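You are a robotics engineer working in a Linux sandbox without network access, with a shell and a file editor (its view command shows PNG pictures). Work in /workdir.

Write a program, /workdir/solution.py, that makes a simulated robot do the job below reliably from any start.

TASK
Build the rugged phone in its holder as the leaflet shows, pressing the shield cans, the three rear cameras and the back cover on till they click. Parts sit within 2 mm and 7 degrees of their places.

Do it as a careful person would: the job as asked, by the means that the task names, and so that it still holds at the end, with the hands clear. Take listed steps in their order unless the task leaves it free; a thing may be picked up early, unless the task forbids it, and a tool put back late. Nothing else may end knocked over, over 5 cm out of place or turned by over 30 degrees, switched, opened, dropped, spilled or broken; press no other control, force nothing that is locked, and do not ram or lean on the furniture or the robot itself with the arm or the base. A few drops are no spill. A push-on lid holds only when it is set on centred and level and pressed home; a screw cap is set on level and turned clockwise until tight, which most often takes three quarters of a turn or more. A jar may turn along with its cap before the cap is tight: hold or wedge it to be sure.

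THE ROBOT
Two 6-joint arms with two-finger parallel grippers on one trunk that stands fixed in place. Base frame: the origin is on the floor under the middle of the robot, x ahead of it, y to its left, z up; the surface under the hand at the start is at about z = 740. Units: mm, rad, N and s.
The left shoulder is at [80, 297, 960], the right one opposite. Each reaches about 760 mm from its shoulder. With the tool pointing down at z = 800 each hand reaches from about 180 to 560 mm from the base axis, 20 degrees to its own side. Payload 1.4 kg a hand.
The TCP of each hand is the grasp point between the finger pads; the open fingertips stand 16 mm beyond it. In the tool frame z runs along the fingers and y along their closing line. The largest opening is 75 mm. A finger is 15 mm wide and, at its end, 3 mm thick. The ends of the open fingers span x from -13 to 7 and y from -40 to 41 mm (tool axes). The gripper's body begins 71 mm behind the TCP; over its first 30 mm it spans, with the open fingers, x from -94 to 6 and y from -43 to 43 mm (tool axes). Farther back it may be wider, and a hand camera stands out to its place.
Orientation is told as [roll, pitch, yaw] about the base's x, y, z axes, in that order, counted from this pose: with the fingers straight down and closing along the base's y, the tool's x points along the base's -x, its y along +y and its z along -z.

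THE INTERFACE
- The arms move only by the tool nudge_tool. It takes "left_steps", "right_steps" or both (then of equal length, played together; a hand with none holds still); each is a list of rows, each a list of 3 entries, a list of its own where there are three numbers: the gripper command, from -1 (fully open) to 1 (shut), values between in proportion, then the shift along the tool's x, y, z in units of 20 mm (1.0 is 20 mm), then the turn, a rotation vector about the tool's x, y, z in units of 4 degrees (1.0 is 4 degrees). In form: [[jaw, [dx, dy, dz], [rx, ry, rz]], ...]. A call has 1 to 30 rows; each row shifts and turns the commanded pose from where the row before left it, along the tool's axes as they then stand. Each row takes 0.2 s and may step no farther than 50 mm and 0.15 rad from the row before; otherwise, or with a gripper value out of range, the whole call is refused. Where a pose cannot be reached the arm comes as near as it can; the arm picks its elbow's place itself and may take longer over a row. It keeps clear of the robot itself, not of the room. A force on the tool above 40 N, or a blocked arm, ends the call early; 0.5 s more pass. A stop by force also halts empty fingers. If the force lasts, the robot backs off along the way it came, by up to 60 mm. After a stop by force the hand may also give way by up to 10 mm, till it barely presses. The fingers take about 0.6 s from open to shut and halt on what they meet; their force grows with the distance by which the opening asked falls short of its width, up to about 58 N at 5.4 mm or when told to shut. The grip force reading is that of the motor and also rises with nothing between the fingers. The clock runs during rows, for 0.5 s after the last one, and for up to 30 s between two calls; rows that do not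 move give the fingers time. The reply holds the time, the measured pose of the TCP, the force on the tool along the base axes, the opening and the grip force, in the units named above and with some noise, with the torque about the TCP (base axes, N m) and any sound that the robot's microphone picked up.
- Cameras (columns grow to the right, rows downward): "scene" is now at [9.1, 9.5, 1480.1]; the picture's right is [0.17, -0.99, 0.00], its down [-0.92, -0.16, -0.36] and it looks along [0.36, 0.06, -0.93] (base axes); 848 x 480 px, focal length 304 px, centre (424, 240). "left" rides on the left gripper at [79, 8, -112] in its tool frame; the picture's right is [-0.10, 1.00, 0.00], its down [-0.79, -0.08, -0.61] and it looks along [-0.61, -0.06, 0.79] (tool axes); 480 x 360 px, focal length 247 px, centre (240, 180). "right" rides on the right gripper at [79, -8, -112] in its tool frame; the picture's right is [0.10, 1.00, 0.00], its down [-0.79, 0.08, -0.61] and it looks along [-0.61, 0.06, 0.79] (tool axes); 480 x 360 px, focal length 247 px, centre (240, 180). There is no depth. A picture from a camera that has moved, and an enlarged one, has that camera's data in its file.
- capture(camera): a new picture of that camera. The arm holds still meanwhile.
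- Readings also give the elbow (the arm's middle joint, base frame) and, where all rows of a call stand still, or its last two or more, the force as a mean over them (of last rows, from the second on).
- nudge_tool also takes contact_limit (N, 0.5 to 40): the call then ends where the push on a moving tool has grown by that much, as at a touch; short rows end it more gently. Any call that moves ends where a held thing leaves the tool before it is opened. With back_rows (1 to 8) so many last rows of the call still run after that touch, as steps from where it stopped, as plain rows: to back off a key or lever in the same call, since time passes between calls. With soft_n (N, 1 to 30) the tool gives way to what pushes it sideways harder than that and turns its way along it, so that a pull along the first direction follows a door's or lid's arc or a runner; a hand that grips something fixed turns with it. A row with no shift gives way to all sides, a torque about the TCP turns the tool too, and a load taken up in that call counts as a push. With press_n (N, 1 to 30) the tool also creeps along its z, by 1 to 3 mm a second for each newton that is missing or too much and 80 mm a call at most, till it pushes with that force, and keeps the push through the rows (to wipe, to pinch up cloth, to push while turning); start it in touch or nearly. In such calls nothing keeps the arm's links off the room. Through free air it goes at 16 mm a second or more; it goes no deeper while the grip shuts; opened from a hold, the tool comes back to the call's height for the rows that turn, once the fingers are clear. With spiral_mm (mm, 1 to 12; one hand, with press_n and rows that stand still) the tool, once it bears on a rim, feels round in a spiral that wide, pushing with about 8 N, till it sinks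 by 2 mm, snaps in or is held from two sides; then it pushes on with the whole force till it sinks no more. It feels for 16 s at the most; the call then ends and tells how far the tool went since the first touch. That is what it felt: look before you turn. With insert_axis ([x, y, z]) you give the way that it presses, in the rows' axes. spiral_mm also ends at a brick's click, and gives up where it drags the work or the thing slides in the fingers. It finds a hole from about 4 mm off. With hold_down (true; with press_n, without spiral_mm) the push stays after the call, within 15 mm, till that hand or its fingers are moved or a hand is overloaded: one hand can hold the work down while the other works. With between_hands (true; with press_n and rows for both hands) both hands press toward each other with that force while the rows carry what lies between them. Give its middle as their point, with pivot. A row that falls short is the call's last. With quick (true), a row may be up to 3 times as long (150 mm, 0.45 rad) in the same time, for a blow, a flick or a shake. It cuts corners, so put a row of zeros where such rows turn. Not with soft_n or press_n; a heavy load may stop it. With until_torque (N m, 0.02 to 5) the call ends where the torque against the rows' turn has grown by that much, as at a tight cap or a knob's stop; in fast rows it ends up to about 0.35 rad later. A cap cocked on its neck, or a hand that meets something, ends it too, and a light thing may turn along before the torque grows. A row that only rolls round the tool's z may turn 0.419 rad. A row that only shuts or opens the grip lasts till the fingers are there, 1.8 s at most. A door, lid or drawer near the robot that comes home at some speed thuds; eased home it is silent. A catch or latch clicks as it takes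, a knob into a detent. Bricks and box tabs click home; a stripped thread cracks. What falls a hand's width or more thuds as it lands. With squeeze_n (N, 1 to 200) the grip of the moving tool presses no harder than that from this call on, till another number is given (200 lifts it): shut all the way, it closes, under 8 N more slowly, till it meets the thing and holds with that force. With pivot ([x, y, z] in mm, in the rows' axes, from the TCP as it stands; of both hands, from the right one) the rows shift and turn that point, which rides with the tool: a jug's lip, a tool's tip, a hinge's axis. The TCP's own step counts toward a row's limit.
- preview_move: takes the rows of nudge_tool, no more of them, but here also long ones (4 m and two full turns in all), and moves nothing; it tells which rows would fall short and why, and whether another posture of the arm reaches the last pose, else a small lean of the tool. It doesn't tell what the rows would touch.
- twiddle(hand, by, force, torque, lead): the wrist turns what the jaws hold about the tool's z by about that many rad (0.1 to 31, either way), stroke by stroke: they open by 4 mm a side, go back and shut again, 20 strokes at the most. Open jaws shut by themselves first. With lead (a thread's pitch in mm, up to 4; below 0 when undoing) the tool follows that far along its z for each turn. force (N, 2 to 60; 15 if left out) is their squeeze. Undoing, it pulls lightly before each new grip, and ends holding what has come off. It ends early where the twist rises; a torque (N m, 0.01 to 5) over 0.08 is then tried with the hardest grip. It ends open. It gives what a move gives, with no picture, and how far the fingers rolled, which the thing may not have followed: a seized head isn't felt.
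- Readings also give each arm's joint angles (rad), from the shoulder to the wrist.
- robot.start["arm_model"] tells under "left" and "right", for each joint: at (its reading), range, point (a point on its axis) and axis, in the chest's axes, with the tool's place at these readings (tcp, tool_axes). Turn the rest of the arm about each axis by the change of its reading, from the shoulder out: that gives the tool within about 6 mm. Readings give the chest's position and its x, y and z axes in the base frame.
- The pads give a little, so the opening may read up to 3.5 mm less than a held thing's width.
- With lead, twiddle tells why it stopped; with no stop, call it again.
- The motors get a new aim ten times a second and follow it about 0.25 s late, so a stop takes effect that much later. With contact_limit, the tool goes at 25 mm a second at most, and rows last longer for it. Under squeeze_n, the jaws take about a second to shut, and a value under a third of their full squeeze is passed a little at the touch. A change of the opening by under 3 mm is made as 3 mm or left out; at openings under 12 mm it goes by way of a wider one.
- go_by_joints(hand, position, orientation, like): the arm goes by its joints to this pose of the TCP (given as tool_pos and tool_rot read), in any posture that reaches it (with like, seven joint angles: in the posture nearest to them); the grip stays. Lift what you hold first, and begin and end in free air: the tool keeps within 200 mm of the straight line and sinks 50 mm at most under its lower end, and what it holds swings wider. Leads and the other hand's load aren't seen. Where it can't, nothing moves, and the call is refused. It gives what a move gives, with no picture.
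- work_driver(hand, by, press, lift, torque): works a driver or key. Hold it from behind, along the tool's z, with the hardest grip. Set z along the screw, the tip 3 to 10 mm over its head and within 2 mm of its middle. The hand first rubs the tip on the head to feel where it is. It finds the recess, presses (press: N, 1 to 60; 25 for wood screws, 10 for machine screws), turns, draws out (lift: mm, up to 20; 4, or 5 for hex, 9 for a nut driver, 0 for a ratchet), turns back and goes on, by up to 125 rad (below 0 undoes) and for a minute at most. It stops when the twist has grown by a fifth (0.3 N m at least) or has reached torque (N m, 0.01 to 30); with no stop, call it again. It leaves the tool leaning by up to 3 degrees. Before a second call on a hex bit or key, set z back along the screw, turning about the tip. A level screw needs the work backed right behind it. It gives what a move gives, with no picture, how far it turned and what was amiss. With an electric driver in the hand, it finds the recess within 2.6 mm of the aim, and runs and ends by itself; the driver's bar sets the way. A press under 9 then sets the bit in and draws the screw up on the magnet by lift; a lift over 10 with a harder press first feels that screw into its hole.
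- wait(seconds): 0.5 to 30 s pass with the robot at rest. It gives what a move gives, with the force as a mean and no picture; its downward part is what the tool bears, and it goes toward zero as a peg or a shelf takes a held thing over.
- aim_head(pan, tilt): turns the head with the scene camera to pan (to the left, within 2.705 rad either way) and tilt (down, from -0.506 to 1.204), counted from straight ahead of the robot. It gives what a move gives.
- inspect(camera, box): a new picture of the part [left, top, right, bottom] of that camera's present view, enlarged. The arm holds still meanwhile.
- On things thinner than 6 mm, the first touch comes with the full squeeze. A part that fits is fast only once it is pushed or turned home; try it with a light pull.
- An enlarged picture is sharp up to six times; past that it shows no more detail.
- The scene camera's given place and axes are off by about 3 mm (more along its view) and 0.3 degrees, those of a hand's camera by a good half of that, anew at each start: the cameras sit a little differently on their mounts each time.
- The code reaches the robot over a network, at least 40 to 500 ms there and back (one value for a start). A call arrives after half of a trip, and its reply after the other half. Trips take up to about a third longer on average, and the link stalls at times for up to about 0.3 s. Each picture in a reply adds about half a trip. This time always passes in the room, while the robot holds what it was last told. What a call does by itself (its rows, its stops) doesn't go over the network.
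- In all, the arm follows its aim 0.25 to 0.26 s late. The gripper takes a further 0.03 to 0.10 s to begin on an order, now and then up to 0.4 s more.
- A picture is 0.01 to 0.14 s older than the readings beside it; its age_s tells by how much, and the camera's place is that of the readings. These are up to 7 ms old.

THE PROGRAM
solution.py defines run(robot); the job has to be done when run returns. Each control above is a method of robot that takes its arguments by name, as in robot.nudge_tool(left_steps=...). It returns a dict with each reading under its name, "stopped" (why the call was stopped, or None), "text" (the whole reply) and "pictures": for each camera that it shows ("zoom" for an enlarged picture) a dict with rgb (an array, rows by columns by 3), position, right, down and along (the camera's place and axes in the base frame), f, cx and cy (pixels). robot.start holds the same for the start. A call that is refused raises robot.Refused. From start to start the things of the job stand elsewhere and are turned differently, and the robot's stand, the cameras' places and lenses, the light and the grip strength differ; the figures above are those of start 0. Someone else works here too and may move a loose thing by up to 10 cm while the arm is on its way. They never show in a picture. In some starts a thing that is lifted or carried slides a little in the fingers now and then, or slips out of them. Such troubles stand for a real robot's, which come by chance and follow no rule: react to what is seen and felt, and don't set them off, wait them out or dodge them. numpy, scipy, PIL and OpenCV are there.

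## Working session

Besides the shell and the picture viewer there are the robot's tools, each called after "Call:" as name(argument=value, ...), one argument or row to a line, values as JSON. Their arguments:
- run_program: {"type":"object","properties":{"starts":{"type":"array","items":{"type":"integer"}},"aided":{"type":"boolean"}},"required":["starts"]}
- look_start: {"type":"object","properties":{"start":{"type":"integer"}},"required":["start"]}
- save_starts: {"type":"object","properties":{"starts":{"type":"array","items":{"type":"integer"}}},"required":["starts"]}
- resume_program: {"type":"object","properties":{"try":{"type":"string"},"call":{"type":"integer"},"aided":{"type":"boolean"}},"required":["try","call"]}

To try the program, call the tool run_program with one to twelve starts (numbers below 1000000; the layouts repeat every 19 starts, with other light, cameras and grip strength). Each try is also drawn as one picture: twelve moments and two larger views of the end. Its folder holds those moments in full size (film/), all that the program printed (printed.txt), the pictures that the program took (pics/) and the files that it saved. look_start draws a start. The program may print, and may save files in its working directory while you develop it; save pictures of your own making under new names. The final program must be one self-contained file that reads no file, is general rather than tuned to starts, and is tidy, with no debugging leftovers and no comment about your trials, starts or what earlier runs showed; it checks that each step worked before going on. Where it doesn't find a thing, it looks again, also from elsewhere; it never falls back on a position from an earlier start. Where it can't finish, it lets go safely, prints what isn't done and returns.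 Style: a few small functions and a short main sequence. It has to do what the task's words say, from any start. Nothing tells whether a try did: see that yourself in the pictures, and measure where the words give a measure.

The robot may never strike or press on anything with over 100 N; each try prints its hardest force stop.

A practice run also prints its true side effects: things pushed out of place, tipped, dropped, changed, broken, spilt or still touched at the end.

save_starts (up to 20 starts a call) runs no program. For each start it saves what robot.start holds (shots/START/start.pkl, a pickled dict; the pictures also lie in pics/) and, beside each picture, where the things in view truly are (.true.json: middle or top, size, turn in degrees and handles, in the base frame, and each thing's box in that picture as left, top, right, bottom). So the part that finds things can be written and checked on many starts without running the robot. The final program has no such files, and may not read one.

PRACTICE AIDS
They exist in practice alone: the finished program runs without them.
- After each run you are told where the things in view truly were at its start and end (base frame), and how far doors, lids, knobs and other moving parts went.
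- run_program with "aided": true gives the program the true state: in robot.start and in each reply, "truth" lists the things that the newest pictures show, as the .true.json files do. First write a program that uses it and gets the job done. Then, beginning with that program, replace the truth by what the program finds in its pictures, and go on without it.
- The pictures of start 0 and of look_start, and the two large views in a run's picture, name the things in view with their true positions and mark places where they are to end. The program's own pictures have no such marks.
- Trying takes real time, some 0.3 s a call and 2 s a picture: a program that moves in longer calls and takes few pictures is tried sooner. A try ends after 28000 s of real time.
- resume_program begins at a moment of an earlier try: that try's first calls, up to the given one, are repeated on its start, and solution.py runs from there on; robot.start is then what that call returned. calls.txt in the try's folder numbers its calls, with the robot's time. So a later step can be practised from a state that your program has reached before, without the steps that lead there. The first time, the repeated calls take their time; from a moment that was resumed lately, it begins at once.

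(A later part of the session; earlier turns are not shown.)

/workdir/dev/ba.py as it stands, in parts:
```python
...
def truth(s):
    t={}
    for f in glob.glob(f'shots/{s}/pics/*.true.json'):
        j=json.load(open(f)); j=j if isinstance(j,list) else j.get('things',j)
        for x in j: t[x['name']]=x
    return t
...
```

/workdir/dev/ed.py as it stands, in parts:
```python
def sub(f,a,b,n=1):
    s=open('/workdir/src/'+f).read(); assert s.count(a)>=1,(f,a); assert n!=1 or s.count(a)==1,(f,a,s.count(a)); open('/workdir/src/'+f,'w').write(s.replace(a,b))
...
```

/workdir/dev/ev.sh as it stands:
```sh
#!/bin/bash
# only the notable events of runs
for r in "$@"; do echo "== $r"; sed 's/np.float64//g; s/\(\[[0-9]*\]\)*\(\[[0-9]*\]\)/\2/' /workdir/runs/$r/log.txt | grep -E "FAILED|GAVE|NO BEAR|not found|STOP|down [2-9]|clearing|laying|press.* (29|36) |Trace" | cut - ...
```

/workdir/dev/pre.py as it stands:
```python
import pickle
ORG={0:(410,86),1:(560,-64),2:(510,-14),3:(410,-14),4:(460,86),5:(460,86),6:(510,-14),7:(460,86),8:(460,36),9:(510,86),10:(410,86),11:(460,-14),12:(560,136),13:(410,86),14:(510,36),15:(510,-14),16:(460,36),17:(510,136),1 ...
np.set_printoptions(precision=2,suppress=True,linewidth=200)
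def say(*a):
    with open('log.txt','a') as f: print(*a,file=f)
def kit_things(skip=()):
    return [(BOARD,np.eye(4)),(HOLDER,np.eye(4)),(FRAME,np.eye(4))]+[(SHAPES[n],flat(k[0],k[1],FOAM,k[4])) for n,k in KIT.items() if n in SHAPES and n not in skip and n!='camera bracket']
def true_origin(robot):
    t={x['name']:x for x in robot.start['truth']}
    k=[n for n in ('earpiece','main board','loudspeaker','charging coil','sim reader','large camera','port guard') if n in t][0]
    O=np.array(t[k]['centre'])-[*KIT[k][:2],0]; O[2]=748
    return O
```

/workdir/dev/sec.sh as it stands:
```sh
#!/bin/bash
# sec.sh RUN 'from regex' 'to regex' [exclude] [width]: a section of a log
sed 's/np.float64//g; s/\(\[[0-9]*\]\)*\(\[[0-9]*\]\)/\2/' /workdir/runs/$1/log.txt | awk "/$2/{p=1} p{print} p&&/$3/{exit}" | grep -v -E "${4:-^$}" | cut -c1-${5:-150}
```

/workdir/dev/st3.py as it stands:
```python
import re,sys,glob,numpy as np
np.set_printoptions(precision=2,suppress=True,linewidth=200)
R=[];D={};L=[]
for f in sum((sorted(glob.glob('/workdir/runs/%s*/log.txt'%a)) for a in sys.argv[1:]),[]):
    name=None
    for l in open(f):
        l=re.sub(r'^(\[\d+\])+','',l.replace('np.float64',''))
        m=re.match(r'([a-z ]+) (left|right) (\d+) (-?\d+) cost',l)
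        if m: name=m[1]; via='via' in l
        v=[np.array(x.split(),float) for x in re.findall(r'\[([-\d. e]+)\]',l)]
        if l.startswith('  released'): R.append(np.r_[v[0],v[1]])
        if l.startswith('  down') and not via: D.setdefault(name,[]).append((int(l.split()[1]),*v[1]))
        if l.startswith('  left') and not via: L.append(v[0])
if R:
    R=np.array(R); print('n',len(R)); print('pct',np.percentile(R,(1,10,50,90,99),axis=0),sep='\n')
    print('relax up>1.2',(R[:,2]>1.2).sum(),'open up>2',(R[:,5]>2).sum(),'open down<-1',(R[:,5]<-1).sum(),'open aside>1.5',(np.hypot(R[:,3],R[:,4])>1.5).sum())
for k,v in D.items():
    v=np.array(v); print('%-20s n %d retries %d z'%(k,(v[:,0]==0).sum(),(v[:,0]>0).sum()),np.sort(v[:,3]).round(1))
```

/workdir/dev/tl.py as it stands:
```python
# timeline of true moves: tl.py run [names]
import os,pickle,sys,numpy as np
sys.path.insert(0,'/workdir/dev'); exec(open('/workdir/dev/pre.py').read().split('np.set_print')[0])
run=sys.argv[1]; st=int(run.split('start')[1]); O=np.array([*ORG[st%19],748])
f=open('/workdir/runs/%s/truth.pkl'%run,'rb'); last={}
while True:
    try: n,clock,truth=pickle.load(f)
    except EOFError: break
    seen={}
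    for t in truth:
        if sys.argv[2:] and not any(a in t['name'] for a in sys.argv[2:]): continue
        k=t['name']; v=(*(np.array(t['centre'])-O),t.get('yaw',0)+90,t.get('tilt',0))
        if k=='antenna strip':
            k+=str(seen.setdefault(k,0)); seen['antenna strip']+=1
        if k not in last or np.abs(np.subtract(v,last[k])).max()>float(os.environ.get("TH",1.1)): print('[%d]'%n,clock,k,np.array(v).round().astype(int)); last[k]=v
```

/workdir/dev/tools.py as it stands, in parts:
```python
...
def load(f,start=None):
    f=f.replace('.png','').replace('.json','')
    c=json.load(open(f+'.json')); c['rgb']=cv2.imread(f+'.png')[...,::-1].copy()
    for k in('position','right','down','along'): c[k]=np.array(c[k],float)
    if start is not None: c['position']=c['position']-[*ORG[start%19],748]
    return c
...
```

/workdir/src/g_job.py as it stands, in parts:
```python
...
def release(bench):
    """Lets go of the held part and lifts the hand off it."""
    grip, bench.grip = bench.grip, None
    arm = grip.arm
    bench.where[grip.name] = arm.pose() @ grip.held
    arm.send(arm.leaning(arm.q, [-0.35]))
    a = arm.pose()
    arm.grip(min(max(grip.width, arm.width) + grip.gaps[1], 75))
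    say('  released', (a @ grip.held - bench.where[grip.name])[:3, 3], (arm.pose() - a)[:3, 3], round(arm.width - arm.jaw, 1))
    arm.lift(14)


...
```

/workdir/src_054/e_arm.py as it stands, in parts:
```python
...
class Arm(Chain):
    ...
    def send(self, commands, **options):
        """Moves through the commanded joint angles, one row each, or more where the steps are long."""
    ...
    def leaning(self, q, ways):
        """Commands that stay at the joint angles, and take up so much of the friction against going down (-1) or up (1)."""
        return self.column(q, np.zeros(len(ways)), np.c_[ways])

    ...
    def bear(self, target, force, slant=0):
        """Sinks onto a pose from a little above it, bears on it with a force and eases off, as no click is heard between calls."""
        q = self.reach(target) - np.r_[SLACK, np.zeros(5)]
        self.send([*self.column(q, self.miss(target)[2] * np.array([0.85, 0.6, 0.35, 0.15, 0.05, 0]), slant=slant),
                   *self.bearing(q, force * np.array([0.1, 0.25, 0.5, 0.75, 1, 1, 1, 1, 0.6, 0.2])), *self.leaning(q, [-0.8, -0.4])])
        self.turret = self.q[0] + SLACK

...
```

```bash
cd /workdir; for r in 33 40 48 50 51; do dev/sec.sh 055_start$r 'DONE sim' 'DONE charge port' 'see ' 150 | sed -n '/gripped/,$p'; done; for r in 33 40 48; do dev/sec.sh 055_start$r '^main board' 'DONE main' 'see ' 150 | sed -n '/gripped/,$p'; done
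```

```text
  gripped 45.3 of 46 in hand [ 0.06 -1.37  0.08] [ 0.05 -0.21  0.16]
    settle 0 [-1.46 -1.24  8.4 ]
    settle 1 [-0.17  0.17 -2.26]
    settle 2 [-0.48  0.66 -1.26]
  down 0 rim 8.0 1.7 [0.75 0.65] [-0.44 -0.41  0.62] [0.2 0.2 0.1] F [-2.8 -0.8  0.3]  width 45.3
  released [0.25 0.47 0.27] [-0.11 -0.06 -0.2 ] 0.2
  left [-0.55 -0.75  0.05] [-1.2  0.1 -0.4]
DONE charge port board 891
  gripped 45.3 of 46 in hand [-0.28  0.01  0.6 ] [ 0.23  0.04 -0.09]
    settle 0 [-0.8  -2.62  6.9 ]
    settle 1 [-0.17  0.5  -1.6 ]
    settle 2 [ 0.65 -1.55  0.53]
    settle 3 [ 0.01  0.68 -1.99]
  down 0 rim 8.0 1.7 [0.75 0.59] [-0.25 -0.86  0.51] [0.  0.  0.1] F [-3.9 -0.2  0.1]  width 45.3
  released [0.59 0.32 0.34] [-0.14 -0.16 -0.17] 0.5
  left [-0.31 -1.14  0.04] [-1.8  0.7  0.7]
DONE charge port board 1108
  gripped 45.4 of 46 in hand [-0.34  0.69  0.03] [ 0.05 -0.07 -0.12]
    settle 0 [-0.03  1.33  5.77]
    settle 1 [ 0.46 -0.14  0.78]
  down 0 rim 8.0 1.7 [0.75 0.66] [1.7  1.79 9.29] [ 0.8  0.  -0.3] F [0.1 0.7 4. ]  width 45.4
    settle 0 [ 1.79 -1.7  -2.21]
    settle 1 [ 1.75 -1.88  1.37]
    settle 2 [ 0.77 -0.18  0.79]
  down 1 rim 8.0 1.7 [0.76 0.65] [0.99 1.46 9.54] [ 0.6  0.  -0.1] F [0.4 1.5 3.5]  width 45.4
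    settle 0 [ 1.46 -0.99 -1.96]
    settle 1 [ 0.64 -2.11  1.62]
    settle 2 [ 0.57 -0.83  1.13]
    settle 3 [ 0.09 -1.13  1.13]
  down 2 rim 8.0 1.7 [0.81 0.64] [ 0.51 -0.89  0.83] [ 0.3  0.1 -0.2] F [-1.  -1.5  1.2]  width 45.4
  released [ 0.26 -0.11 -0.  ] [ 0.  -0.2  0. ] 0.4
  left [ 0.35 -0.36  0.08] [ 3.4 -0.  -0.3]
DONE charge port board 903
  gripped 45.3 of 46 in hand [ 0.99 -1.1   0.12] [ 0.1  -0.05 -0.13]
    settle 0 [-0.18  0.3   7.65]
    settle 1 [-0.33 -0.68 -0.13]
  down 0 rim 8.0 1.7 [0.75 0.66] [ 1.4  -1.13  9.84] [-1.2  0.   0.4] F [-5.9  1.3  2.8]  width 45.3
    settle 0 [ 1.1   1.4  -1.65]
    settle 1 [-0.36 -0.34 -1.22]
  down 1 rim 8.0 1.7 [0.73 0.64] [-0.31  0.47  0.67] [-0.5  0.3  0.1] F [-4.8  0.7 -0.9]  width 45.3
  released [1.53 0.37 0.27] [ 0.14 -0.02 -0.91] 0.3
  left [-0.59 -0.51  0.1 ] [ 0.8 -0.2  0.3]
DONE charge port board 1110
  gripped 45.3 of 46 in hand [-1.41  0.13  0.33] [ 0.15  0.15 -0.04]
    settle 0 [0.89 0.5  8.17]
    settle 1 [-0.06  0.99 -0.18]
    settle 2 [-0.68 -0.41  0.58]
  down 0 rim 8.0 1.7 [0.75 0.63] [-0.36  0.46  0.06] [-0.2  0.2  0.3] F [-1.4  1.6  0.8]  width 45.3
  released [ 0.1 -0.  -0.1] [0. 0. 0.] 0.4
  left [-0.46  0.23  0.04] [-1.  -0.3  0.3]
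DONE charge port board 947
  gripped 34.0 of 35 in hand [-0.84 -0.03 -0.45] [ 0.11 -0.03  0.14]
    settle 0 [-0.93  0.42  4.94]
    settle 1 [-0.23 -0.24  0.66]
  down 0 rim 7.9 1.7 [0.88 0.79] [-0.48  0.3   0.53] [-0.2  0.3  0.1] F [-2.9  0.6 -0.8]  width 34.0
  released [-0.07 -0.15  0.  ] [0.27 0.09 0.11] -0.1
  left [-0.31  0.29  0.11] [-0.1 -0.1  0.1]
DONE main board 219
  gripped 33.9 of 35 in hand [-1.83  1.03  0.53] [ 0.31  0.24 -0.11]
    settle 0 [-3.31  1.78  1.3 ]
    settle 1 [ 1.45 -0.05  0.91]
    settle 2 [-0.62  0.23  0.25]
  down 0 rim 7.9 2.6 [0.79 0.77] [ 0.03 -0.59  8.27] [-0.7  0.2  0.1] F [-4.9  2.9  2. ]  width 33.9
    settle 0 [ 0.03 -0.58 -3.13]
    settle 1 [0.18 0.04 2.21]
    settle 2 [ 2.25 -1.2   0.8 ]
    settle 3 [ 0.44 -0.26  0.43]
  down 1 rim 7.9 2.6 [0.76 0.76] [ 2.43 -1.71  9.15] [-0.7 -0.3  0. ] F [ 3.3 -2.6  2.6]  width 33.9
    settle 0 [ 2.42 -1.71 -2.23]
    settle 1 [-0.2   0.19  0.58]
  down 2 rim 7.9 2.6 [0.78 0.76] [ 0.06 -0.66  8.28] [-0.6  0.2  0.1] F [-1.7  0.2  5.3]  width 33.9
    settle 0 [ 0.06 -0.65 -3.12]
    settle 1 [ 2.36 -2.45  1.39]
    settle 2 [-0.63 -0.17 -0.34]
  down 3 rim 7.9 2.6 [0.8  0.78] [-0.14 -0.22  1.73] [0.1 0.1 0.1] F [-5.2  3.1  0.8]  width 33.9
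  released [0.18 0.19 0.3 ] [ 0.25  0.09 -0.  ] 0.1
  left [ 0.48 -0.07 -0.1 ] [ 0.  -0.  -0.1]
DONE main board 299
  gripped 34.0 of 35 in hand [-0.69  0.63  0.14] [-0.01  0.15  0.23]
    settle 0 [0.88 1.07 4.11]
    settle 1 [-0.85  1.29 -0.32]
    settle 2 [ 0.47 -0.39  0.18]
  down 0 rim 7.9 2.0 [0.89 0.82] [ 2.3  -1.31  8.58] [-0.7 -0.3 -0. ] F [0.4 0.2 4.4]  width 34.0
    settle 0 [ 2.3  -1.31 -2.82]
    settle 1 [0.72 0.02 0.49]
  down 1 rim 7.9 2.0 [0.9 0.8] [-0.39 -0.1   1.04] [-0.2  0.2 -0. ] F [ 0.7 -0.6  2.8]  width 34.0
  released [0.  0.1 0.1] [-0.11 -0.29 -0.2 ] 0.0
  left [-0.39 -0.12  0.09] [-0.1 -0.1  0.1]
DONE main board 187
```

```bash
cd /workdir; python3 - <<'E'
exec(open('/workdir/dev/ed.py').read())
sub('g_job.py',"""    arm.send(arm.leaning(arm.q, [-0.35]))
""","")
sub('e_arm.py',"self.leaning(q, [-0.8, -0.4])","self.leaning(q, [-0.8, -0.45])")
E
dev/mk.sh none; cat > dev/fin.py <<'E'
# final truth of every part in aided runs: fin.py RUNPREFIX
import pickle,sys,glob,numpy as np
exec(open('/workdir/dev/pre.py').read().split('np.set_print')[0])
G={'earpiece':(0,74,767),'selfie camera':(26,74,767),'headphone socket':(-26,74,767),'loudspeaker':(-21,-56.5,767),'vibration motor':(5,-56.5,767),'sim reader':(26.25,-56.5,766),'main board':(0,47.5,768),'camera bracket':(0,47.5,771),'charge port board':(0,-74,768),'port guard':(0,-74,770),'antenna strip+':(32.6,14,767),'antenna strip-':(-32.6,-34,767),'flat battery':(0,-8,767),'charging coil':(0,-10,773),'long shield can':(-16,37,770),'short shield can':(14,37,770),'large camera':(-23,54,772),'medium camera':(1,54,772),'small camera':(22.5,54,772),'rugged back cover':(0,0,775)}
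for d in sorted(sum((glob.glob('/workdir/runs/%s*'%a) for a in sys.argv[1:]),[])):
    try: f=open(d+'/truth.pkl','rb')
    except OSError: continue
    O=np.array([*ORG[int(d.split('start')[1])%19],0]); last={}; n=0
    while True:
        try: n,_,truth=pickle.load(f)
        except EOFError: break
        for t in truth:
            k=t['name']; p=np.array(t['centre'])-O
            if k=='antenna strip':
                if p[1]<-100: continue
                k+='+' if p[0]>0 else '-'
            last[k]=(n,p,t.get('yaw',0)+90,t.get('tilt',0))
    bad=[]
    for k,g in G.items():
        if k not in last: bad.append(k+' unseen'); continue
        m,p,yaw,tilt=last[k]; yaw=(yaw+180)%360-180
        if np.hypot(*(p-g)[:2])>2.1 or abs(p[2]-g[2])>1.1 or tilt>3 or abs(yaw)>5 and 'motor' not in k: bad.append('%s@%d/%d %s yaw %d tilt %d'%(k,m,n,(p-g).round(1),yaw,tilt))
    print(d.split('/')[-1],'OK' if not bad else bad)
E
python3 dev/fin.py 054 055
```

```text
054_start21 ['medium camera unseen', 'small camera unseen', 'rugged back cover unseen']
054_start25 ['large camera unseen', 'medium camera unseen', 'small camera unseen', 'rugged back cover unseen']
054_start26 ['rugged back cover@84/98 [-169.   24.  -15.] yaw -174 tilt 0']
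054_start27 ['large camera unseen', 'medium camera unseen', 'small camera unseen', 'rugged back cover unseen']
054_start30 ['medium camera unseen', 'small camera unseen', 'rugged back cover unseen']
054_start34 ['large camera unseen', 'medium camera unseen', 'small camera unseen', 'rugged back cover unseen']
054_start37 ['large camera unseen', 'medium camera unseen', 'small camera unseen', 'rugged back cover unseen']
054_start41 ['port guard@102/102 [ -1. -19.  -4.] yaw -179 tilt 180', 'medium camera unseen', 'small camera unseen', 'rugged back cover unseen']
055_start33 ['large camera unseen', 'medium camera unseen', 'small camera unseen', 'rugged back cover unseen']
055_start40 ['large camera unseen', 'medium camera unseen', 'small camera unseen', 'rugged back cover unseen']
055_start48 ['medium camera unseen', 'small camera unseen', 'rugged back cover unseen']
055_start50 ['medium camera unseen', 'small camera unseen', 'rugged back cover unseen']
055_start51 ['medium camera unseen', 'small camera unseen', 'rugged back cover unseen']
055_start57 ['rugged back cover@47/84 [-195.   44.  -15.] yaw -6 tilt 0']
055_start58 ['antenna strip+@176/176 [0.4 0.  0. ] yaw -1 tilt 60', 'antenna strip- unseen', 'flat battery@176/176 [  13. -160.   -7.] yaw 0 tilt 0', 'charging coil@176/176 [-122. -160.  -15.] yaw 0 tilt 0', 'large camera unseen', 'medium camera unseen', 'small camera unseen', 'rugged back cover unseen']
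055_start60 ['small camera unseen', 'rugged back cover unseen']
```

Call:
run_program(
  starts=[61,62,63,64,65,66,68,72,73,74,75,77],
  aided=true,
)

```text
start 61: the program ran to its end; ended at 1670 s after 834 calls; force stops 0; side effects: none; picture: runs/056_start61/film.png
truly, at the start (base frame, mm): earpiece middle [503.0, 311.0, 759.0], turned 0.0 degrees; selfie camera middle [503.0, 361.0, 759.0], turned -90.0 degrees; headphone socket middle [503.0, 408.0, 759.0], turned -90.0 degrees; loudspeaker middle [503.0, -169.0, 759.0], turned -90.0 degrees; vibration motor middle [503.0, -229.0, 759.0], turned -90.0 degrees; sim reader middle [438.0, -169.0, 759.0], turned 0.0 degrees; antenna strip middle [448.0, -229.0, 759.0], turned -90.0 degrees; antenna strip middle [403.0, -229.0, 759.0], turned -90.0 degrees; main board middle [463.0, 246.0, 758.0], turned -90.0 degrees; camera bracket middle [379.0, 231.0, 753.0], turned 175.0 degrees; charge port board middle [333.0, -169.0, 758.0], turned -90.0 degrees; port guard middle [333.0, -229.0, 759.0], turned -90.0 degrees; flat battery middle [473.0, -82.0, 760.0], turned -90.0 degrees; charging coil middle [338.0, -84.0, 758.0], turned -90.0 degrees; long shield can middle [433.0, 311.0, 758.0], turned -90.0 degrees; short shield can middle [433.0, 361.0, 758.0], turned 0.0 degrees
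truly, at the end (base frame, mm): rugged back cover middle [460.0, 86.0, 775.0], turned -90.0 degrees; phone job board middle [398.0, 86.0, 752.0], turned -90.0 degrees; rugged phone frame middle [460.0, 86.0, 767.0], turned -90.0 degrees

start 62: the program ran to its end; ended at 1413 s after 859 calls; force stops 0; side effects: none; picture: runs/056_start62/film.png
truly, at the start (base frame, mm): earpiece middle [503.0, 311.0, 759.0], turned 0.0 degrees; selfie camera middle [503.0, 361.0, 759.0], turned -90.0 degrees; headphone socket middle [503.0, 408.0, 759.0], turned -90.0 degrees; loudspeaker middle [503.0, -169.0, 759.0], turned -90.0 degrees; vibration motor middle [503.0, -229.0, 759.0], turned -90.0 degrees; sim reader middle [438.0, -169.0, 759.0], turned 0.0 degrees; antenna strip middle [448.0, -229.0, 759.0], turned -90.0 degrees; antenna strip middle [403.0, -229.0, 759.0], turned -90.0 degrees; main board middle [463.0, 246.0, 758.0], turned -90.0 degrees; camera bracket middle [438.0, 424.0, 751.0], turned -64.0 degrees; charge port board middle [333.0, -169.0, 758.0], turned -90.0 degrees; port guard middle [333.0, -229.0, 759.0], turned -90.0 degrees; flat battery middle [473.0, -82.0, 760.0], turned -90.0 degrees; charging coil middle [338.0, -84.0, 758.0], turned -90.0 degrees; long shield can middle [433.0, 311.0, 758.0], turned -90.0 degrees; short shield can middle [433.0, 361.0, 758.0], turned 0.0 degrees
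truly, at the end (base frame, mm): rugged back cover middle [460.0, 86.0, 775.0], turned -90.0 degrees; phone job board middle [398.0, 86.0, 752.0], turned -90.0 degrees; rugged phone frame middle [460.0, 86.0, 767.0], turned -90.0 degrees

start 63: the program ran to its end; ended at 1234 s after 688 calls; force stops 0; side effects: none; picture: runs/056_start63/film.png
truly, at the start (base frame, mm): earpiece middle [553.0, 211.0, 759.0], turned 0.0 degrees; selfie camera middle [553.0, 261.0, 759.0], turned -90.0 degrees; headphone socket middle [553.0, 308.0, 759.0], turned -90.0 degrees; loudspeaker middle [553.0, -269.0, 759.0], turned -90.0 degrees; vibration motor middle [553.0, -329.0, 759.0], turned -90.0 degrees; sim reader middle [488.0, -269.0, 759.0], turned 0.0 degrees; antenna strip middle [498.0, -329.0, 759.0], turned -90.0 degrees; antenna strip middle [453.0, -329.0, 759.0], turned -90.0 degrees; main board middle [513.0, 146.0, 758.0], turned -90.0 degrees; camera bracket middle [295.0, 186.0, 751.0], turned -35.0 degrees; charge port board middle [383.0, -269.0, 758.0], turned -90.0 degrees; port guard middle [383.0, -329.0, 759.0], turned -90.0 degrees; flat battery middle [523.0, -182.0, 760.0], turned -90.0 degrees; charging coil middle [388.0, -184.0, 758.0], turned -90.0 degrees; long shield can middle [483.0, 211.0, 758.0], turned -90.0 degrees; short shield can middle [483.0, 261.0, 758.0], turned 0.0 degrees
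truly, at the end (base frame, mm): earpiece middle [510.0, 60.0, 767.0], turned -90.0 degrees; selfie camera middle [536.0, 60.0, 767.0], turned -90.0 degrees; headphone socket middle [484.0, 60.0, 767.0], turned -90.0 degrees; main board middle [509.0, 33.0, 768.0], turned -90.0 degrees; camera bracket middle [510.0, 34.0, 771.0], turned -90.0 degrees; flat battery middle [510.0, -22.0, 767.0], turned -90.0 degrees; large camera middle [486.0, 40.0, 772.0], turned -90.0 degrees; medium camera middle [510.0, 40.0, 772.0], turned -89.0 degrees; small camera middle [532.0, 40.0, 772.0], turned -90.0 degrees; rugged back cover middle [510.0, -14.0, 775.0], turned -90.0 degrees

start 64: the program ran to its end; ended at 1394 s after 862 calls; force stops 0; side effects: none; picture: runs/056_start64/film.png
truly, at the start (base frame, mm): earpiece middle [503.0, 311.0, 759.0], turned 0.0 degrees; selfie camera middle [503.0, 361.0, 759.0], turned -90.0 degrees; headphone socket middle [503.0, 408.0, 759.0], turned -90.0 degrees; loudspeaker middle [503.0, -169.0, 759.0], turned -90.0 degrees; vibration motor middle [503.0, -229.0, 759.0], turned -90.0 degrees; sim reader middle [438.0, -169.0, 759.0], turned 0.0 degrees; antenna strip middle [448.0, -229.0, 759.0], turned -90.0 degrees; antenna strip middle [403.0, -229.0, 759.0], turned -90.0 degrees; main board middle [463.0, 246.0, 758.0], turned -90.0 degrees; camera bracket middle [282.0, 428.0, 751.0], turned 118.0 degrees; charge port board middle [333.0, -169.0, 758.0], turned -90.0 degrees; port guard middle [333.0, -229.0, 759.0], turned -90.0 degrees; flat battery middle [473.0, -82.0, 760.0], turned -90.0 degrees; charging coil middle [338.0, -84.0, 758.0], turned -90.0 degrees; long shield can middle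 [433.0, 311.0, 758.0], turned -90.0 degrees; short shield can middle [433.0, 361.0, 758.0], turned 0.0 degrees
truly, at the end (base frame, mm): rugged back cover middle [460.0, 86.0, 775.0], turned -90.0 degrees; phone job board middle [398.0, 86.0, 752.0], turned -90.0 degrees; rugged phone frame middle [460.0, 86.0, 767.0], turned -90.0 degrees

start 65: the program ran to its end; ended at 1513 s after 773 calls; force stops 0; side effects: none; picture: runs/056_start65/film.png
truly, at the start (base frame, mm): earpiece middle [503.0, 261.0, 759.0], turned 0.0 degrees; headphone socket middle [503.0, 358.0, 759.0], turned -90.0 degrees; loudspeaker middle [503.0, -219.0, 759.0], turned -90.0 degrees; vibration motor middle [503.0, -279.0, 759.0], turned -90.0 degrees; sim reader middle [438.0, -219.0, 759.0], turned 0.0 degrees; antenna strip middle [448.0, -279.0, 759.0], turned -90.0 degrees; antenna strip middle [403.0, -279.0, 759.0], turned -90.0 degrees; main board middle [463.0, 196.0, 758.0], turned -90.0 degrees; camera bracket middle [299.0, 296.0, 751.0], turned -106.0 degrees; charge port board middle [333.0, -219.0, 758.0], turned -90.0 degrees; port guard middle [333.0, -279.0, 759.0], turned -90.0 degrees; flat battery middle [473.0, -132.0, 760.0], turned -90.0 degrees; charging coil middle [338.0, -134.0, 758.0], turned -90.0 degrees; long shield can middle [433.0, 261.0, 758.0], turned -90.0 degrees; short shield can middle [433.0, 311.0, 758.0], turned 0.0 degrees; large camera middle [363.0, 261.0, 760.0], turned -90.0 degrees
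truly, at the end (base frame, mm): rugged back cover middle [460.0, 36.0, 775.0], turned -90.0 degrees; phone job board middle [398.0, 36.0, 752.0], turned -90.0 degrees

start 66: the program ran to its end; ended at 1807 s after 841 calls; force stops 0; side effects: none; picture: runs/056_start66/film.png
truly, at the start (base frame, mm): earpiece middle [553.0, 311.0, 759.0], turned 0.0 degrees; selfie camera middle [553.0, 361.0, 759.0], turned -90.0 degrees; headphone socket middle [553.0, 408.0, 759.0], turned -90.0 degrees; loudspeaker middle [553.0, -169.0, 759.0], turned -90.0 degrees; vibration motor middle [553.0, -229.0, 759.0], turned -90.0 degrees; sim reader middle [488.0, -169.0, 759.0], turned 0.0 degrees; antenna strip middle [498.0, -229.0, 759.0], turned -90.0 degrees; antenna strip middle [453.0, -229.0, 759.0], turned -90.0 degrees; main board middle [513.0, 246.0, 758.0], turned -90.0 degrees; camera bracket middle [338.0, 270.0, 753.0], turned 122.0 degrees; charge port board middle [383.0, -169.0, 758.0], turned -90.0 degrees; port guard middle [383.0, -229.0, 759.0], turned -90.0 degrees; flat battery middle [523.0, -82.0, 760.0], turned -90.0 degrees; charging coil middle [388.0, -84.0, 758.0], turned -90.0 degrees; long shield can middle [483.0, 311.0, 758.0], turned -90.0 degrees; short shield can middle [483.0, 361.0, 758.0], turned 0.0 degrees
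truly, at the end (base frame, mm): rugged back cover middle [510.0, 86.0, 775.0], turned -90.0 degrees; phone job board middle [448.0, 86.0, 752.0], turned -90.0 degrees; rugged phone frame middle [510.0, 86.0, 767.0], turned -90.0 degrees

start 68: the program ran to its end; ended at 1385 s after 826 calls; force stops 1, the hardest at 40 N; side effects: none; picture: runs/056_start68/film.png
truly, at the start (base frame, mm): earpiece middle [503.0, 211.0, 759.0], turned 0.0 degrees; selfie camera middle [503.0, 261.0, 759.0], turned -90.0 degrees; headphone socket middle [503.0, 308.0, 759.0], turned -90.0 degrees; loudspeaker middle [503.0, -269.0, 759.0], turned -90.0 degrees; vibration motor middle [503.0, -329.0, 759.0], turned -90.0 degrees; sim reader middle [438.0, -269.0, 759.0], turned 0.0 degrees; antenna strip middle [448.0, -329.0, 759.0], turned -90.0 degrees; antenna strip middle [403.0, -329.0, 759.0], turned -90.0 degrees; main board middle [463.0, 146.0, 758.0], turned -90.0 degrees; camera bracket middle [290.0, 271.0, 751.0], turned -139.0 degrees; charge port board middle [333.0, -269.0, 758.0], turned -90.0 degrees; port guard middle [333.0, -329.0, 759.0], turned -90.0 degrees; flat battery middle [473.0, -182.0, 760.0], turned -90.0 degrees; charging coil middle [338.0, -184.0, 758.0], turned -90.0 degrees; long shield can middle [433.0, 211.0, 758.0], turned -90.0 degrees; short shield can middle [433.0, 261.0, 758.0], turned 0.0 degrees
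truly, at the end (base frame, mm): rugged back cover middle [460.0, -14.0, 775.0], turned -90.0 degrees

start 72: the program ran to its end; ended at 1410 s after 732 calls; force stops 0; side effects: none; picture: runs/056_start72/film.png
truly, at the start (base frame, mm): earpiece middle [553.0, 211.0, 759.0], turned 0.0 degrees; selfie camera middle [553.0, 261.0, 759.0], turned -90.0 degrees; headphone socket middle [553.0, 308.0, 759.0], turned -90.0 degrees; loudspeaker middle [553.0, -269.0, 759.0], turned -90.0 degrees; vibration motor middle [553.0, -329.0, 759.0], turned -90.0 degrees; sim reader middle [488.0, -269.0, 759.0], turned 0.0 degrees; antenna strip middle [498.0, -329.0, 759.0], turned -90.0 degrees; antenna strip middle [453.0, -329.0, 759.0], turned -90.0 degrees; main board middle [513.0, 146.0, 758.0], turned -90.0 degrees; camera bracket middle [349.0, 281.0, 751.0], turned 136.0 degrees; charge port board middle [383.0, -269.0, 758.0], turned -90.0 degrees; port guard middle [383.0, -329.0, 759.0], turned -90.0 degrees; flat battery middle [523.0, -182.0, 760.0], turned -90.0 degrees; charging coil middle [388.0, -184.0, 758.0], turned -90.0 degrees; long shield can middle [483.0, 211.0, 758.0], turned -90.0 degrees; short shield can middle [483.0, 261.0, 758.0], turned 0.0 degrees
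truly, at the end (base frame, mm): earpiece middle [510.0, 60.0, 767.0], turned -91.0 degrees; selfie camera middle [536.0, 60.0, 767.0], turned -91.0 degrees; headphone socket middle [484.0, 60.0, 767.0], turned -90.0 degrees; main board middle [511.0, 33.0, 768.0], turned -90.0 degrees; camera bracket middle [510.0, 34.0, 771.0], turned -90.0 degrees; flat battery middle [510.0, -23.0, 767.0], turned -90.0 degrees; large camera middle [488.0, 40.0, 772.0], turned -90.0 degrees; medium camera middle [512.0, 40.0, 772.0], turned -90.0 degrees; small camera middle [533.0, 40.0, 772.0], turned -90.0 degrees; rugged back cover middle [510.0, -14.0, 775.0], turned -90.0 degrees

start 73: the program ran to its end; ended at 1297 s after 752 calls; force stops 0; side effects: none; picture: runs/056_start73/film.png
truly, at the start (base frame, mm): earpiece middle [503.0, 261.0, 759.0], turned 0.0 degrees; selfie camera middle [503.0, 311.0, 759.0], turned -90.0 degrees; headphone socket middle [503.0, 358.0, 759.0], turned -90.0 degrees; loudspeaker middle [503.0, -219.0, 759.0], turned -90.0 degrees; vibration motor middle [503.0, -279.0, 759.0], turned -90.0 degrees; sim reader middle [438.0, -219.0, 759.0], turned 0.0 degrees; antenna strip middle [448.0, -279.0, 759.0], turned -90.0 degrees; antenna strip middle [403.0, -279.0, 759.0], turned -90.0 degrees; main board middle [463.0, 196.0, 758.0], turned -90.0 degrees; camera bracket middle [284.0, 375.0, 751.0], turned 47.0 degrees; charge port board middle [333.0, -219.0, 758.0], turned -90.0 degrees; port guard middle [333.0, -279.0, 759.0], turned -90.0 degrees; flat battery middle [473.0, -132.0, 760.0], turned -90.0 degrees; charging coil middle [338.0, -134.0, 758.0], turned -90.0 degrees; long shield can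 middle [433.0, 261.0, 758.0], turned -90.0 degrees; short shield can middle [433.0, 311.0, 758.0], turned 0.0 degrees
truly, at the end (base frame, mm): rugged back cover middle [460.0, 36.0, 775.0], turned -90.0 degrees

start 74: the program ran to its end; ended at 1458 s after 784 calls; force stops 0; side effects: none; picture: runs/056_start74/film.png
truly, at the start (base frame, mm): earpiece middle [553.0, 361.0, 759.0], turned 0.0 degrees; headphone socket middle [553.0, 458.0, 759.0], turned -90.0 degrees; loudspeaker middle [553.0, -119.0, 759.0], turned -90.0 degrees; vibration motor middle [553.0, -179.0, 759.0], turned -90.0 degrees; sim reader middle [488.0, -119.0, 759.0], turned 0.0 degrees; antenna strip middle [498.0, -179.0, 759.0], turned -90.0 degrees; antenna strip middle [453.0, -179.0, 759.0], turned -90.0 degrees; main board middle [513.0, 296.0, 758.0], turned -90.0 degrees; camera bracket middle [331.0, 339.0, 751.0], turned 135.0 degrees; charge port board middle [383.0, -119.0, 758.0], turned -90.0 degrees; port guard middle [383.0, -179.0, 759.0], turned -90.0 degrees; flat battery middle [523.0, -32.0, 760.0], turned -90.0 degrees; charging coil middle [388.0, -34.0, 758.0], turned -90.0 degrees; long shield can middle [483.0, 361.0, 758.0], turned -90.0 degrees; large camera middle [413.0, 361.0, 760.0], turned -90.0 degrees; medium camera middle [413.0, 411.0, 760.0], turned -90.0 degrees
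truly, at the end (base frame, mm): earpiece middle [510.0, 209.0, 767.0], turned -90.0 degrees; loudspeaker middle [489.0, 79.0, 767.0], turned -90.0 degrees; vibration motor middle [516.0, 79.0, 767.0], turned -90.0 degrees; sim reader middle [536.0, 79.0, 766.0], turned -90.0 degrees; antenna strip middle [498.0, -179.0, 759.0], turned -90.0 degrees; antenna strip middle [453.0, -179.0, 759.0], turned -90.0 degrees; main board middle [510.0, 183.0, 768.0], turned -90.0 degrees; camera bracket middle [510.0, 183.0, 771.0], turned -90.0 degrees; charge port board middle [433.0, -30.0, 757.0], turned -73.0 degrees; port guard middle [383.0, -179.0, 759.0], turned -90.0 degrees; flat battery middle [523.0, -32.0, 760.0], turned -90.0 degrees; charging coil middle [388.0, -34.0, 758.0], turned -90.0 degrees; large camera middle [487.0, 190.0, 772.0], turned -89.0 degrees; rugged back cover middle [357.0, 178.0, 760.0], turned 63.0 degrees; phone job board middle [448.0, 136.0, 752.0], turned -90.0 degrees; rugged phone frame middle [510.0, 136.0, 767.0], turned -90.0 degrees
Stopped because the charge port board is not to be found. Not fitted: charge port board, port guard, far antenna strip, near antenna strip, battery, charging coil, back cover.

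start 75: the program ran to its end; ended at 1513 s after 810 calls; force stops 0; side effects: none; picture: runs/056_start75/film.png
truly, at the start (base frame, mm): earpiece middle [553.0, 311.0, 759.0], turned 0.0 degrees; selfie camera middle [553.0, 361.0, 759.0], turned -90.0 degrees; headphone socket middle [553.0, 408.0, 759.0], turned -90.0 degrees; loudspeaker middle [553.0, -169.0, 759.0], turned -90.0 degrees; vibration motor middle [553.0, -229.0, 759.0], turned -90.0 degrees; sim reader middle [488.0, -169.0, 759.0], turned 0.0 degrees; antenna strip middle [498.0, -229.0, 759.0], turned -90.0 degrees; antenna strip middle [453.0, -229.0, 759.0], turned -90.0 degrees; main board middle [513.0, 246.0, 758.0], turned -90.0 degrees; camera bracket middle [328.0, 305.0, 751.0], turned -129.0 degrees; charge port board middle [383.0, -169.0, 758.0], turned -90.0 degrees; port guard middle [383.0, -229.0, 759.0], turned -90.0 degrees; flat battery middle [523.0, -82.0, 760.0], turned -90.0 degrees; charging coil middle [388.0, -84.0, 758.0], turned -90.0 degrees; long shield can middle [483.0, 311.0, 758.0], turned -90.0 degrees; short shield can middle [483.0, 361.0, 758.0], turned 0.0 degrees
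truly, at the end (base frame, mm): rugged back cover middle [510.0, 86.0, 775.0], turned -90.0 degrees; phone job board middle [448.0, 86.0, 752.0], turned -90.0 degrees

start 77: the program ran to its end; ended at 1857 s after 968 calls; force stops 0; side effects: none; picture: runs/056_start77/film.png
truly, at the start (base frame, mm): earpiece middle [603.0, 161.0, 759.0], turned 0.0 degrees; selfie camera middle [603.0, 211.0, 759.0], turned -90.0 degrees; headphone socket middle [603.0, 258.0, 759.0], turned -90.0 degrees; loudspeaker middle [603.0, -319.0, 759.0], turned -90.0 degrees; vibration motor middle [603.0, -379.0, 759.0], turned -90.0 degrees; sim reader middle [538.0, -319.0, 759.0], turned 0.0 degrees; antenna strip middle [548.0, -379.0, 759.0], turned -90.0 degrees; antenna strip middle [503.0, -379.0, 759.0], turned -90.0 degrees; main board middle [563.0, 96.0, 758.0], turned -90.0 degrees; camera bracket middle [406.0, 291.0, 749.0], turned 93.0 degrees; charge port board middle [433.0, -319.0, 758.0], turned -90.0 degrees; port guard middle [433.0, -379.0, 759.0], turned -90.0 degrees; flat battery middle [573.0, -232.0, 760.0], turned -90.0 degrees; charging coil middle [438.0, -234.0, 758.0], turned -90.0 degrees; long shield can middle [533.0, 161.0, 758.0], turned -90.0 degrees; short shield can middle [533.0, 211.0, 758.0], turned 0.0 degrees
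truly, at the end (base frame, mm): headphone socket middle [535.0, 10.0, 767.0], turned -90.0 degrees; loudspeaker middle [540.0, -121.0, 767.0], turned -90.0 degrees; vibration motor middle [566.0, -121.0, 767.0], turned -83.0 degrees; sim reader middle [587.0, -121.0, 766.0], turned -90.0 degrees; main board middle [561.0, -17.0, 768.0], turned -90.0 degrees; camera bracket middle [561.0, -17.0, 771.0], turned -90.0 degrees; port guard middle [560.0, -139.0, 770.0], turned -90.0 degrees; flat battery middle [561.0, -73.0, 767.0], turned -90.0 degrees; charging coil middle [561.0, -74.0, 773.0], turned -90.0 degrees; long shield can middle [545.0, -28.0, 770.0], turned -90.0 degrees; large camera middle [538.0, -11.0, 772.0], turned -89.0 degrees; rugged back cover middle [561.0, -64.0, 775.0], turned -90.0 degrees
```

```bash
cd /workdir; N=30 dev/ev.sh $(ls runs | grep ^056); python3 dev/st3.py 056 | head -8; python3 dev/fin.py 056 | sed "s/'[a-z ]* camera unseen',* *//g; s/'rugged back cover[^']*'//" | cut -c1-200
```

```text
== 056_start61
  not found: this is not the camera bracket
  press left 29 False [ 2.5 -0.5  1.6]
STOP stopped in row 11 (left hand): the arm was blocked (hand on something outside); the commanded pose is now the measured one [ 
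  press left 36 False [-3.3  0.6  2.3]
  down 2 rim 1.5 1.7 [0.76 0.68] [ 0.65 -0.26  1.39] [0.  0.1 0. ] F [-2.3 -0.7  1.3]  width 27.1
== 056_start62
      2   not found: this is not the camera bracket
FAILED charge port board the charge port board lies amiss [('left', 47.1), ('right', 58.5)] False
  press left 29 True [-2.3  0.8  0.1]
== 056_start63
STOP stopped in row 12 (right hand): the arm was blocked (hand on something outside); the commanded pose is now the measured one [
  press right 29 True [-1.3 -0.6 -0.5]
== 056_start64
      2   not found: this is not the camera bracket
  press left 29 True [-1.6  0.9  0.9]
== 056_start65
      2   not found: this is not the camera bracket
FAILED port guard the port guard lies amiss [('left', 46.9), ('right', 25.8)] False
== 056_start66
      2   not found: this is not the camera bracket
== 056_start68
      2   not found: this is not the camera bracket
STOP stopped in row 16 (right hand): the force on the tool passed its limit at 40 N (the readings are from after the stop); the co
FAILED port guard stopped in row 16 (right hand): the force on the tool passed its limit at 40 N (the readings are from after the 
  laying aside port guard 0.22263450834879406 [  80. -160.    0.]
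== 056_start72
STOP stopped in row 12 (right hand): the arm was blocked (hand on something outside); the commanded pose is now the measured one [
  press right 29 True [-1.3 -0.8  0.1]
== 056_start73
      2   not found: this is not the camera bracket
  press left 29 True [ 2.2 -0.9  0.3]
== 056_start74
STOP stopped in row 8 (left hand): the held thing left the tool; the commanded pose is now the measured one [-1.1  0.3 -0.9] 21.8 
FAILED charge port board stopped in row 8 (left hand): the held thing left the tool; the commanded pose is now the measured one [(
      8   not found: this is not the charge port board
  not found: nothing here looks like the charge port board
  not found: this is not the charge port board
GAVE UP the charge port board is not to be found
== 056_start75
FAILED loudspeaker the loudspeaker lies amiss [('left', 47.1), ('right', 22.8)] False
FAILED back cover the fingers do not get round the back cover [('left', 74.5), ('right', 66.1)] False
== 056_start77
      2   not found: this is not the camera bracket
FAILED short shield can the short shield can lies amiss [('left', 22.0), ('right', 22.0)] False
STOP stopped in row 11 (right hand): the arm was blocked (hand on something outside); the commanded pose is now the measured one [
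  press right 29 True [-2.  -2.9  0.3]
FAILED camera bracket the camera bracket lies amiss [('left', 46.8), ('right', 47.2)] False
STOP stopped in row 6 (right hand): the held thing left the tool; the commanded pose is now the measured one [ 3.2  0.  -1. ] 9.4 
FAILED battery stopped in row 6 (right hand): the held thing left the tool; the commanded pose is now the measured one [('left', 4
  not found: this is not the battery
n 254
pct
[[ 0.    0.    0.   -1.16 -1.3  -2.36]
 [ 0.    0.    0.   -0.19 -0.49 -0.8 ]
 [ 0.    0.    0.    0.19  0.   -0.03]
 [ 0.    0.    0.    1.03  0.48  0.22]
 [ 0.    0.    0.    2.01  1.66  0.98]]
relax up>1.2 0 open up>2 0 open down<-1 18 open aside>1.5 20
056_start61 []
056_start62 []
056_start63 []
056_start64 []
056_start65 ['small camera@55/100 [-119.5  268.   -12. ] yaw 0 tilt 0', ]
056_start66 []
056_start68 []
056_start72 []
056_start73 []
056_start74 ['charge port board@127/135 [-77. -92. -11.] yaw 17 tilt 17', 'port guard@135/135 [-127. -241.  -11.] yaw 0 tilt 0', 'antenna strip+ unseen', 'antenna strip- unseen', 'flat battery@135/135
056_start75 []
056_start77 ['port guard@133/133 [ 0. -1.  2.] yaw -1 tilt 24', ]
```

```bash
cd /workdir; dev/sec.sh 056_start74 'DONE sim' 'GAVE' 'xxxx' 200 | head -60; python3 dev/tl.py 056_start74 'port board'
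```

```text
DONE sim reader 923
charge port board left 270 15 cost 0.51 [(22.0), (12.0)]  clock 1085.0
[79]    see [0.83 0.86] 0.87 [-0.03  0.18  0.23] [0.1 0.  0.3]
    settle 0 [-2.05  0.56 11.81]
    settle 1 [-0.56  0.56  1.14]
    settle 2 [0.97 1.62 1.4 ]
[80]    see [0.8  0.83] 0.79 [ 0.17 -0.64 -0.53] [ 0.3  0.  -0.3]
    settle 0 [-0.8  -1.26 -4.18]
    settle 1 [0.8  0.22 0.17]
[81]    see [0.8  0.85] 0.83 [-0.7  -0.26 -0.24] [ 0.2  0.  -0.1]
    settle 0 [0.39 1.33 0.46]
  crept [-1.08  0.37 -1.61]
[82]    see [0.79 0.84] 0.82 [0.21 0.05 0.06] [ 0.1  0.  -0. ]
    settle 0 [-1.01  0.24 -1.66]
    settle 1 [-1.3   0.5  -1.55]
    settle 2 [ 0.97 -0.91  1.83]
[83]    see [0.78 0.83] 0.87 [0.34 0.84 0.83] [ 0.3 -0.  -0. ]
    settle 0 [-0.2  -1.38 -1.58]
    settle 1 [-0.99  0.69  0.82]
    settle 2 [-0.6  -0.31  1.32]
[84]    see [0.82 0.87] 0.9 [-0.07  0.06  0.01] [0.2 0.  0. ]
    settle 0 [-0.81 -0.4   1.84]
    settle 1 [ 0.16 -1.52 -1.85]
    settle 2 [-1.03 -1.05 -0.55]
[85]    see [0.8  0.85] 0.88 [0.06 0.08 0.1 ] [ 0.1 -0.   0. ]
    settle 0 [-0.96 -1.32 -0.89]
    settle 1 [-1.19 -0.45 -0.18]
[86]    see [0.8  0.85] 0.88 [-0.26 -0.26 -0.2 ] [ 0.1  0.  -0.1]
    settle 0 [-1.59  0.02  0.08]
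  gripped 45.4 of 46 in hand [1.64 0.01 0.05] [-0.18 -0.01 -0.28]
STOP stopped in row 8 (left hand): the held thing left the tool; the commanded pose is now the measured one [-1.1  0.3 -0.9] 21.8 stopped in row 8 (left hand): the held thing left the tool; the comman
FAILED charge port board stopped in row 8 (left hand): the held thing left the tool; the commanded pose is now the measured one [('left', 0.0), ('right', 26.9)] True
  released [0. 0. 0.] [ 0.53 -0.43  1.08] -0.2
[91]   examined charge port board [0.26 0.08 0.18 0.07] [ -40.67 -124.71   52.05] -0.1 lean 17.8 evidence -0.62 ground [0. 0.]
  not found: this is not the charge port board
[92]  search charge port board [ -42.14 -129.74    0.  ] 0.205 [ -90.6  -174.35    0.  ] 90
[97]   examined charge port board [0. 0. 0. 0.] [ -94.92 -177.83   -8.73] 0.6 lean 18.7 evidence -0.7 ground [ 0.  12.3]
  not found: this is not the charge port board
[98]  search charge port board [  0 -90   0] 0.251 [149.23 -66.92   0.  ] 78
[103]   examined charge port board [0.48 0.05 0.45 0.05] [139.89 -59.82   9.27] 80.3 lean 35.0 evidence 0.01 ground [-8. -8.]
  not found: this is not the charge port board
[104]  search charge port board [-150  -90    0] 0.25 [-269.23  -73.08    0.  ] -90
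[109]   examined charge port board [0.28 0.   0.18 0.02] [-273.43  -73.18   16.85] -90.7 lean 6.9 evidence 0.33 ground [-8. -8.]
  not found: this is not the charge port board
[110]  search charge port board [   0 -260    0] 0.189 [ -92.31 -170.77    0.  ] 78
[115]   examined charge port board [0.1  0.09 0.07 0.08] [ -87.3  -174.08    9.23] -14.5 lean 12.1 evidence -0.38 ground [ 0.   12.25]
  not found: this is not the charge port board
[116]  search charge port board [-150 -260    0] 0.252 [-270.   -223.85    0.  ] -90
[121]   examined charge port board [0.18 0.02 0.16 0.01] [-273.8  -223.02   13.4 ] -89.9 lean 1.5 evidence 0.37 ground [-8. -8.]
  not found: this is not the charge port board
[122]  search charge port board [ 0 90  0] 0.3 [14.62 66.15  0.  ] -180
[127]   examined charge port board [0. 0. 0. 0.] [ 20.72  62.17 -13.12] 0.0 lean 20.0 evidence 0.0 ground [15.4  27.52]
  not found: this is not the charge port board
[128]  search charge port board [-150   90    0] 0.269 [-269.23   60.      0.  ] -90
[133]   examined charge port board [0.26 0.02 0.24 0.02] [-270.96   75.34    7.48] 90.0 lean 31.1 evidence 0.31 ground [-8. -8.]
  not found: this is not the charge port board
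[134]  search charge port board [  0 260   0] 0.053 [  2.31 177.69   0.  ] -180
  not found: nothing here looks like the charge port board
[135]  search charge port board [-150  260    0] 0.286 [-270.77  306.92    0.  ] -90
[140]   examined charge port board [0.29 0.01 0.21 0.03] [-275.15  299.44    4.09] -89.3 lean 4.4 evidence 0.33 ground [-8. -8.]
[0] None charge port board [-127 -255   10    0    0]
[86] None charge port board [ -77 -166    9   17   17]
```

```bash
cd /workdir; python3 dev/tl.py 056_start77 guard battery coil cover; dev/sec.sh 056_start77 'DONE near' 'DONE back' 'settle' 170 | head -50
```

```text
[0] None port guard [-127 -315   11    0    0]
[0] None flat battery [  13 -168   12    0    0]
[0] None charging coil [-122 -170   10    0    0]
[98] None port guard [  1 -77  36   0   1]
[98] None port guard [  0 -74  22   0   0]
[109] None flat battery [   8 -127   15   -2    6]
[123] None flat battery [ -2 -11  32   0   1]
[123] None flat battery [ 0 -9 19  0  0]
[126] None charging coil [  0 -10  35   0   0]
[126] None charging coil [  0 -11  25   0   0]
[132] None port guard [ -1 -75  24  -1  24]
DONE near antenna strip 1365
battery right 270 -15 cost 3.14 [(21.0), (12.0)]  clock 1538.7
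[108]    see [0.89 0.85] 0.91 [-0.04  0.14  0.38] [ 0.1 -0.1 -0. ]
[109]    see [0.85 0.82] 0.86 [-0.04  0.13  0.26] [-0.1 -0.   0.1]
  gripped 53.3 of 54 in hand [-0.64  0.05  1.  ] [-0.09 -0.16 -0.12]
STOP stopped in row 6 (right hand): the held thing left the tool; the commanded pose is now the measured one [ 3.2  0.  -1. ] 9.4 stopped in row 6 (right hand): the held 
FAILED battery stopped in row 6 (right hand): the held thing left the tool; the commanded pose is now the measured one [('left', 46.8), ('right', 0.0)] True
  released [0. 0. 0.] [ 0.76  0.1  -0.4 ] -0.1
[114]   examined battery [0.38 0.15 0.14 0.31] [ 13.87 -70.25  15.96] 175.8 lean 18.7 evidence -0.03 ground [11.55 25.4 ]
  not found: this is not the battery
[115]  search battery [  2.96 -75.58   0.  ] 0.475 [  15.27 -127.11    0.  ] -6
[120]   examined battery [0.81 0.23 0.52 0.23] [   7.56 -128.1    11.55] -1.5 lean 6.1 evidence 0.67 ground [ 0.  14.8]
AGAIN battery [   7.56 -118.1    -3.85] [ 6.1  0.1 -1.5]
battery right 90 30 cost 4.09 [(21.0), (12.0)]  clock 1616.5
[121]    see [0.75 0.73] 0.9 [ 0.15 -0.07 -0.03] [ 0.3 -0.   0. ]
[122]    see [0.74 0.68] 0.91 [-0.02 -0.17  0.01] [0.  0.  0.1]
[123]    see [0.74 0.69] 0.91 [-0.05  0.36 -0.1 ] [-0.  0. -0.]
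  gripped 52.9 of 54 in hand [1.23 0.92 0.68] [0.18 0.13 0.01]
  down 0 rim 9.3 1.7 [0.77 0.7 ] [-0.05  0.58  0.69] [0.4 0.  0.2] F [0.8 0.  0.2]  width 52.9
  released [0. 0. 0.] [ 0.1 -0.2 -0. ] -0.1
[124]    see [0.75 0.68] 0.93 [-0.06 -0.5  -0.03] [0.7 0.1 0. ]
  left [-0.11  0.08 -0.03] [0.7 0.1 0.2]
DONE battery 1473
charging coil right 0 20 cost 4.34 [(5.0), (8.0)]  clock 1683.6
[125]    see [0.81 0.79] 0.75 [-0.23  0.13 -0.16] [-0.1 -0.2 -0.1]
[126]    see [0.83 0.82] 0.75 [ 0.15 -0.09  0.07] [ 0. -0. -0.]
  gripped 40.7 of 41.6 in hand [-0.92 -0.4  -0.3 ] [ 0.17  0.08 -0.15]
  down 0 rim 3.0 1.7 [0.78 0.63] [ 0.21 -0.31  0.29] [ 0.1  0.1 -0.2] F [-1.9 -1.   0.4]  width 40.7
  released [0. 0. 0.] [0.1  0.13 0.09] 0.1
[127]    see [0.79 0.64] 0.73 [-0.01  0.02  0.2 ] [ 0.1 -0.3  0.1]
  left [ 0.2  -0.29  0.2 ] [ 0.1 -0.3 -0. ]
DONE charging coil 1516
back cover right 0 20 cost 4.61 [(5.0), (5.0)]  clock 1728.1
[128]    see [0.77 0.76] 0.91 [-0.13  0.13 -0.01] [ 0.1 -0.   0. ]
[129]    see [0.76 0.76] 0.86 [-0.31 -2.23 -0.01] [-0.   0.1 -0.1]
[130]    see [0.76 0.75] 0.87 [-0.21 -1.97 -0.01] [-0.  0. -0.]
[131]    see [0.8  0.78] 0.96 [ 0.09  0.36 -0.03] [ 0.  -0.1  0.1]
[132]    see [0.77 0.77] 0.99 [-0.09 -1.28 -0.03] [-0.  -0.1 -0.3]
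  gripped 67.3 of 70.0 in hand [ 0.85 -0.33  0.59] [ 0.09 -0.29 -0.37]
  down 0 rim 12.2 2.3 [0.88 0.87] [ 0.98 -0.98  0.97] [ 0.  -0.1  0. ] F [-5.8 -2.5  0. ]  width 70.9
  released [0. 0. 0.] [ 0.42 -0.35  0.32] -0.1
[133]    see [0.94 0.88] 0.78 [-0.58  0.38 -0.34] [-0.1  0.2  0.1] | 0.85 [-0.7   0.37 -0.33] [-0.1  0.2  0.1]
  left [ 0.39 -0.61  0.86] [-0.1  0.2  0.2]
  on [ 1.74 -0.59  1.14] 
  press right 15 False [-7.  -3.2 -0.2]
  on [ 1.07 -0.14  1.62] 
  press right 22 True [-5.3 -1.4 -0.2]
DONE back cover 1653
```

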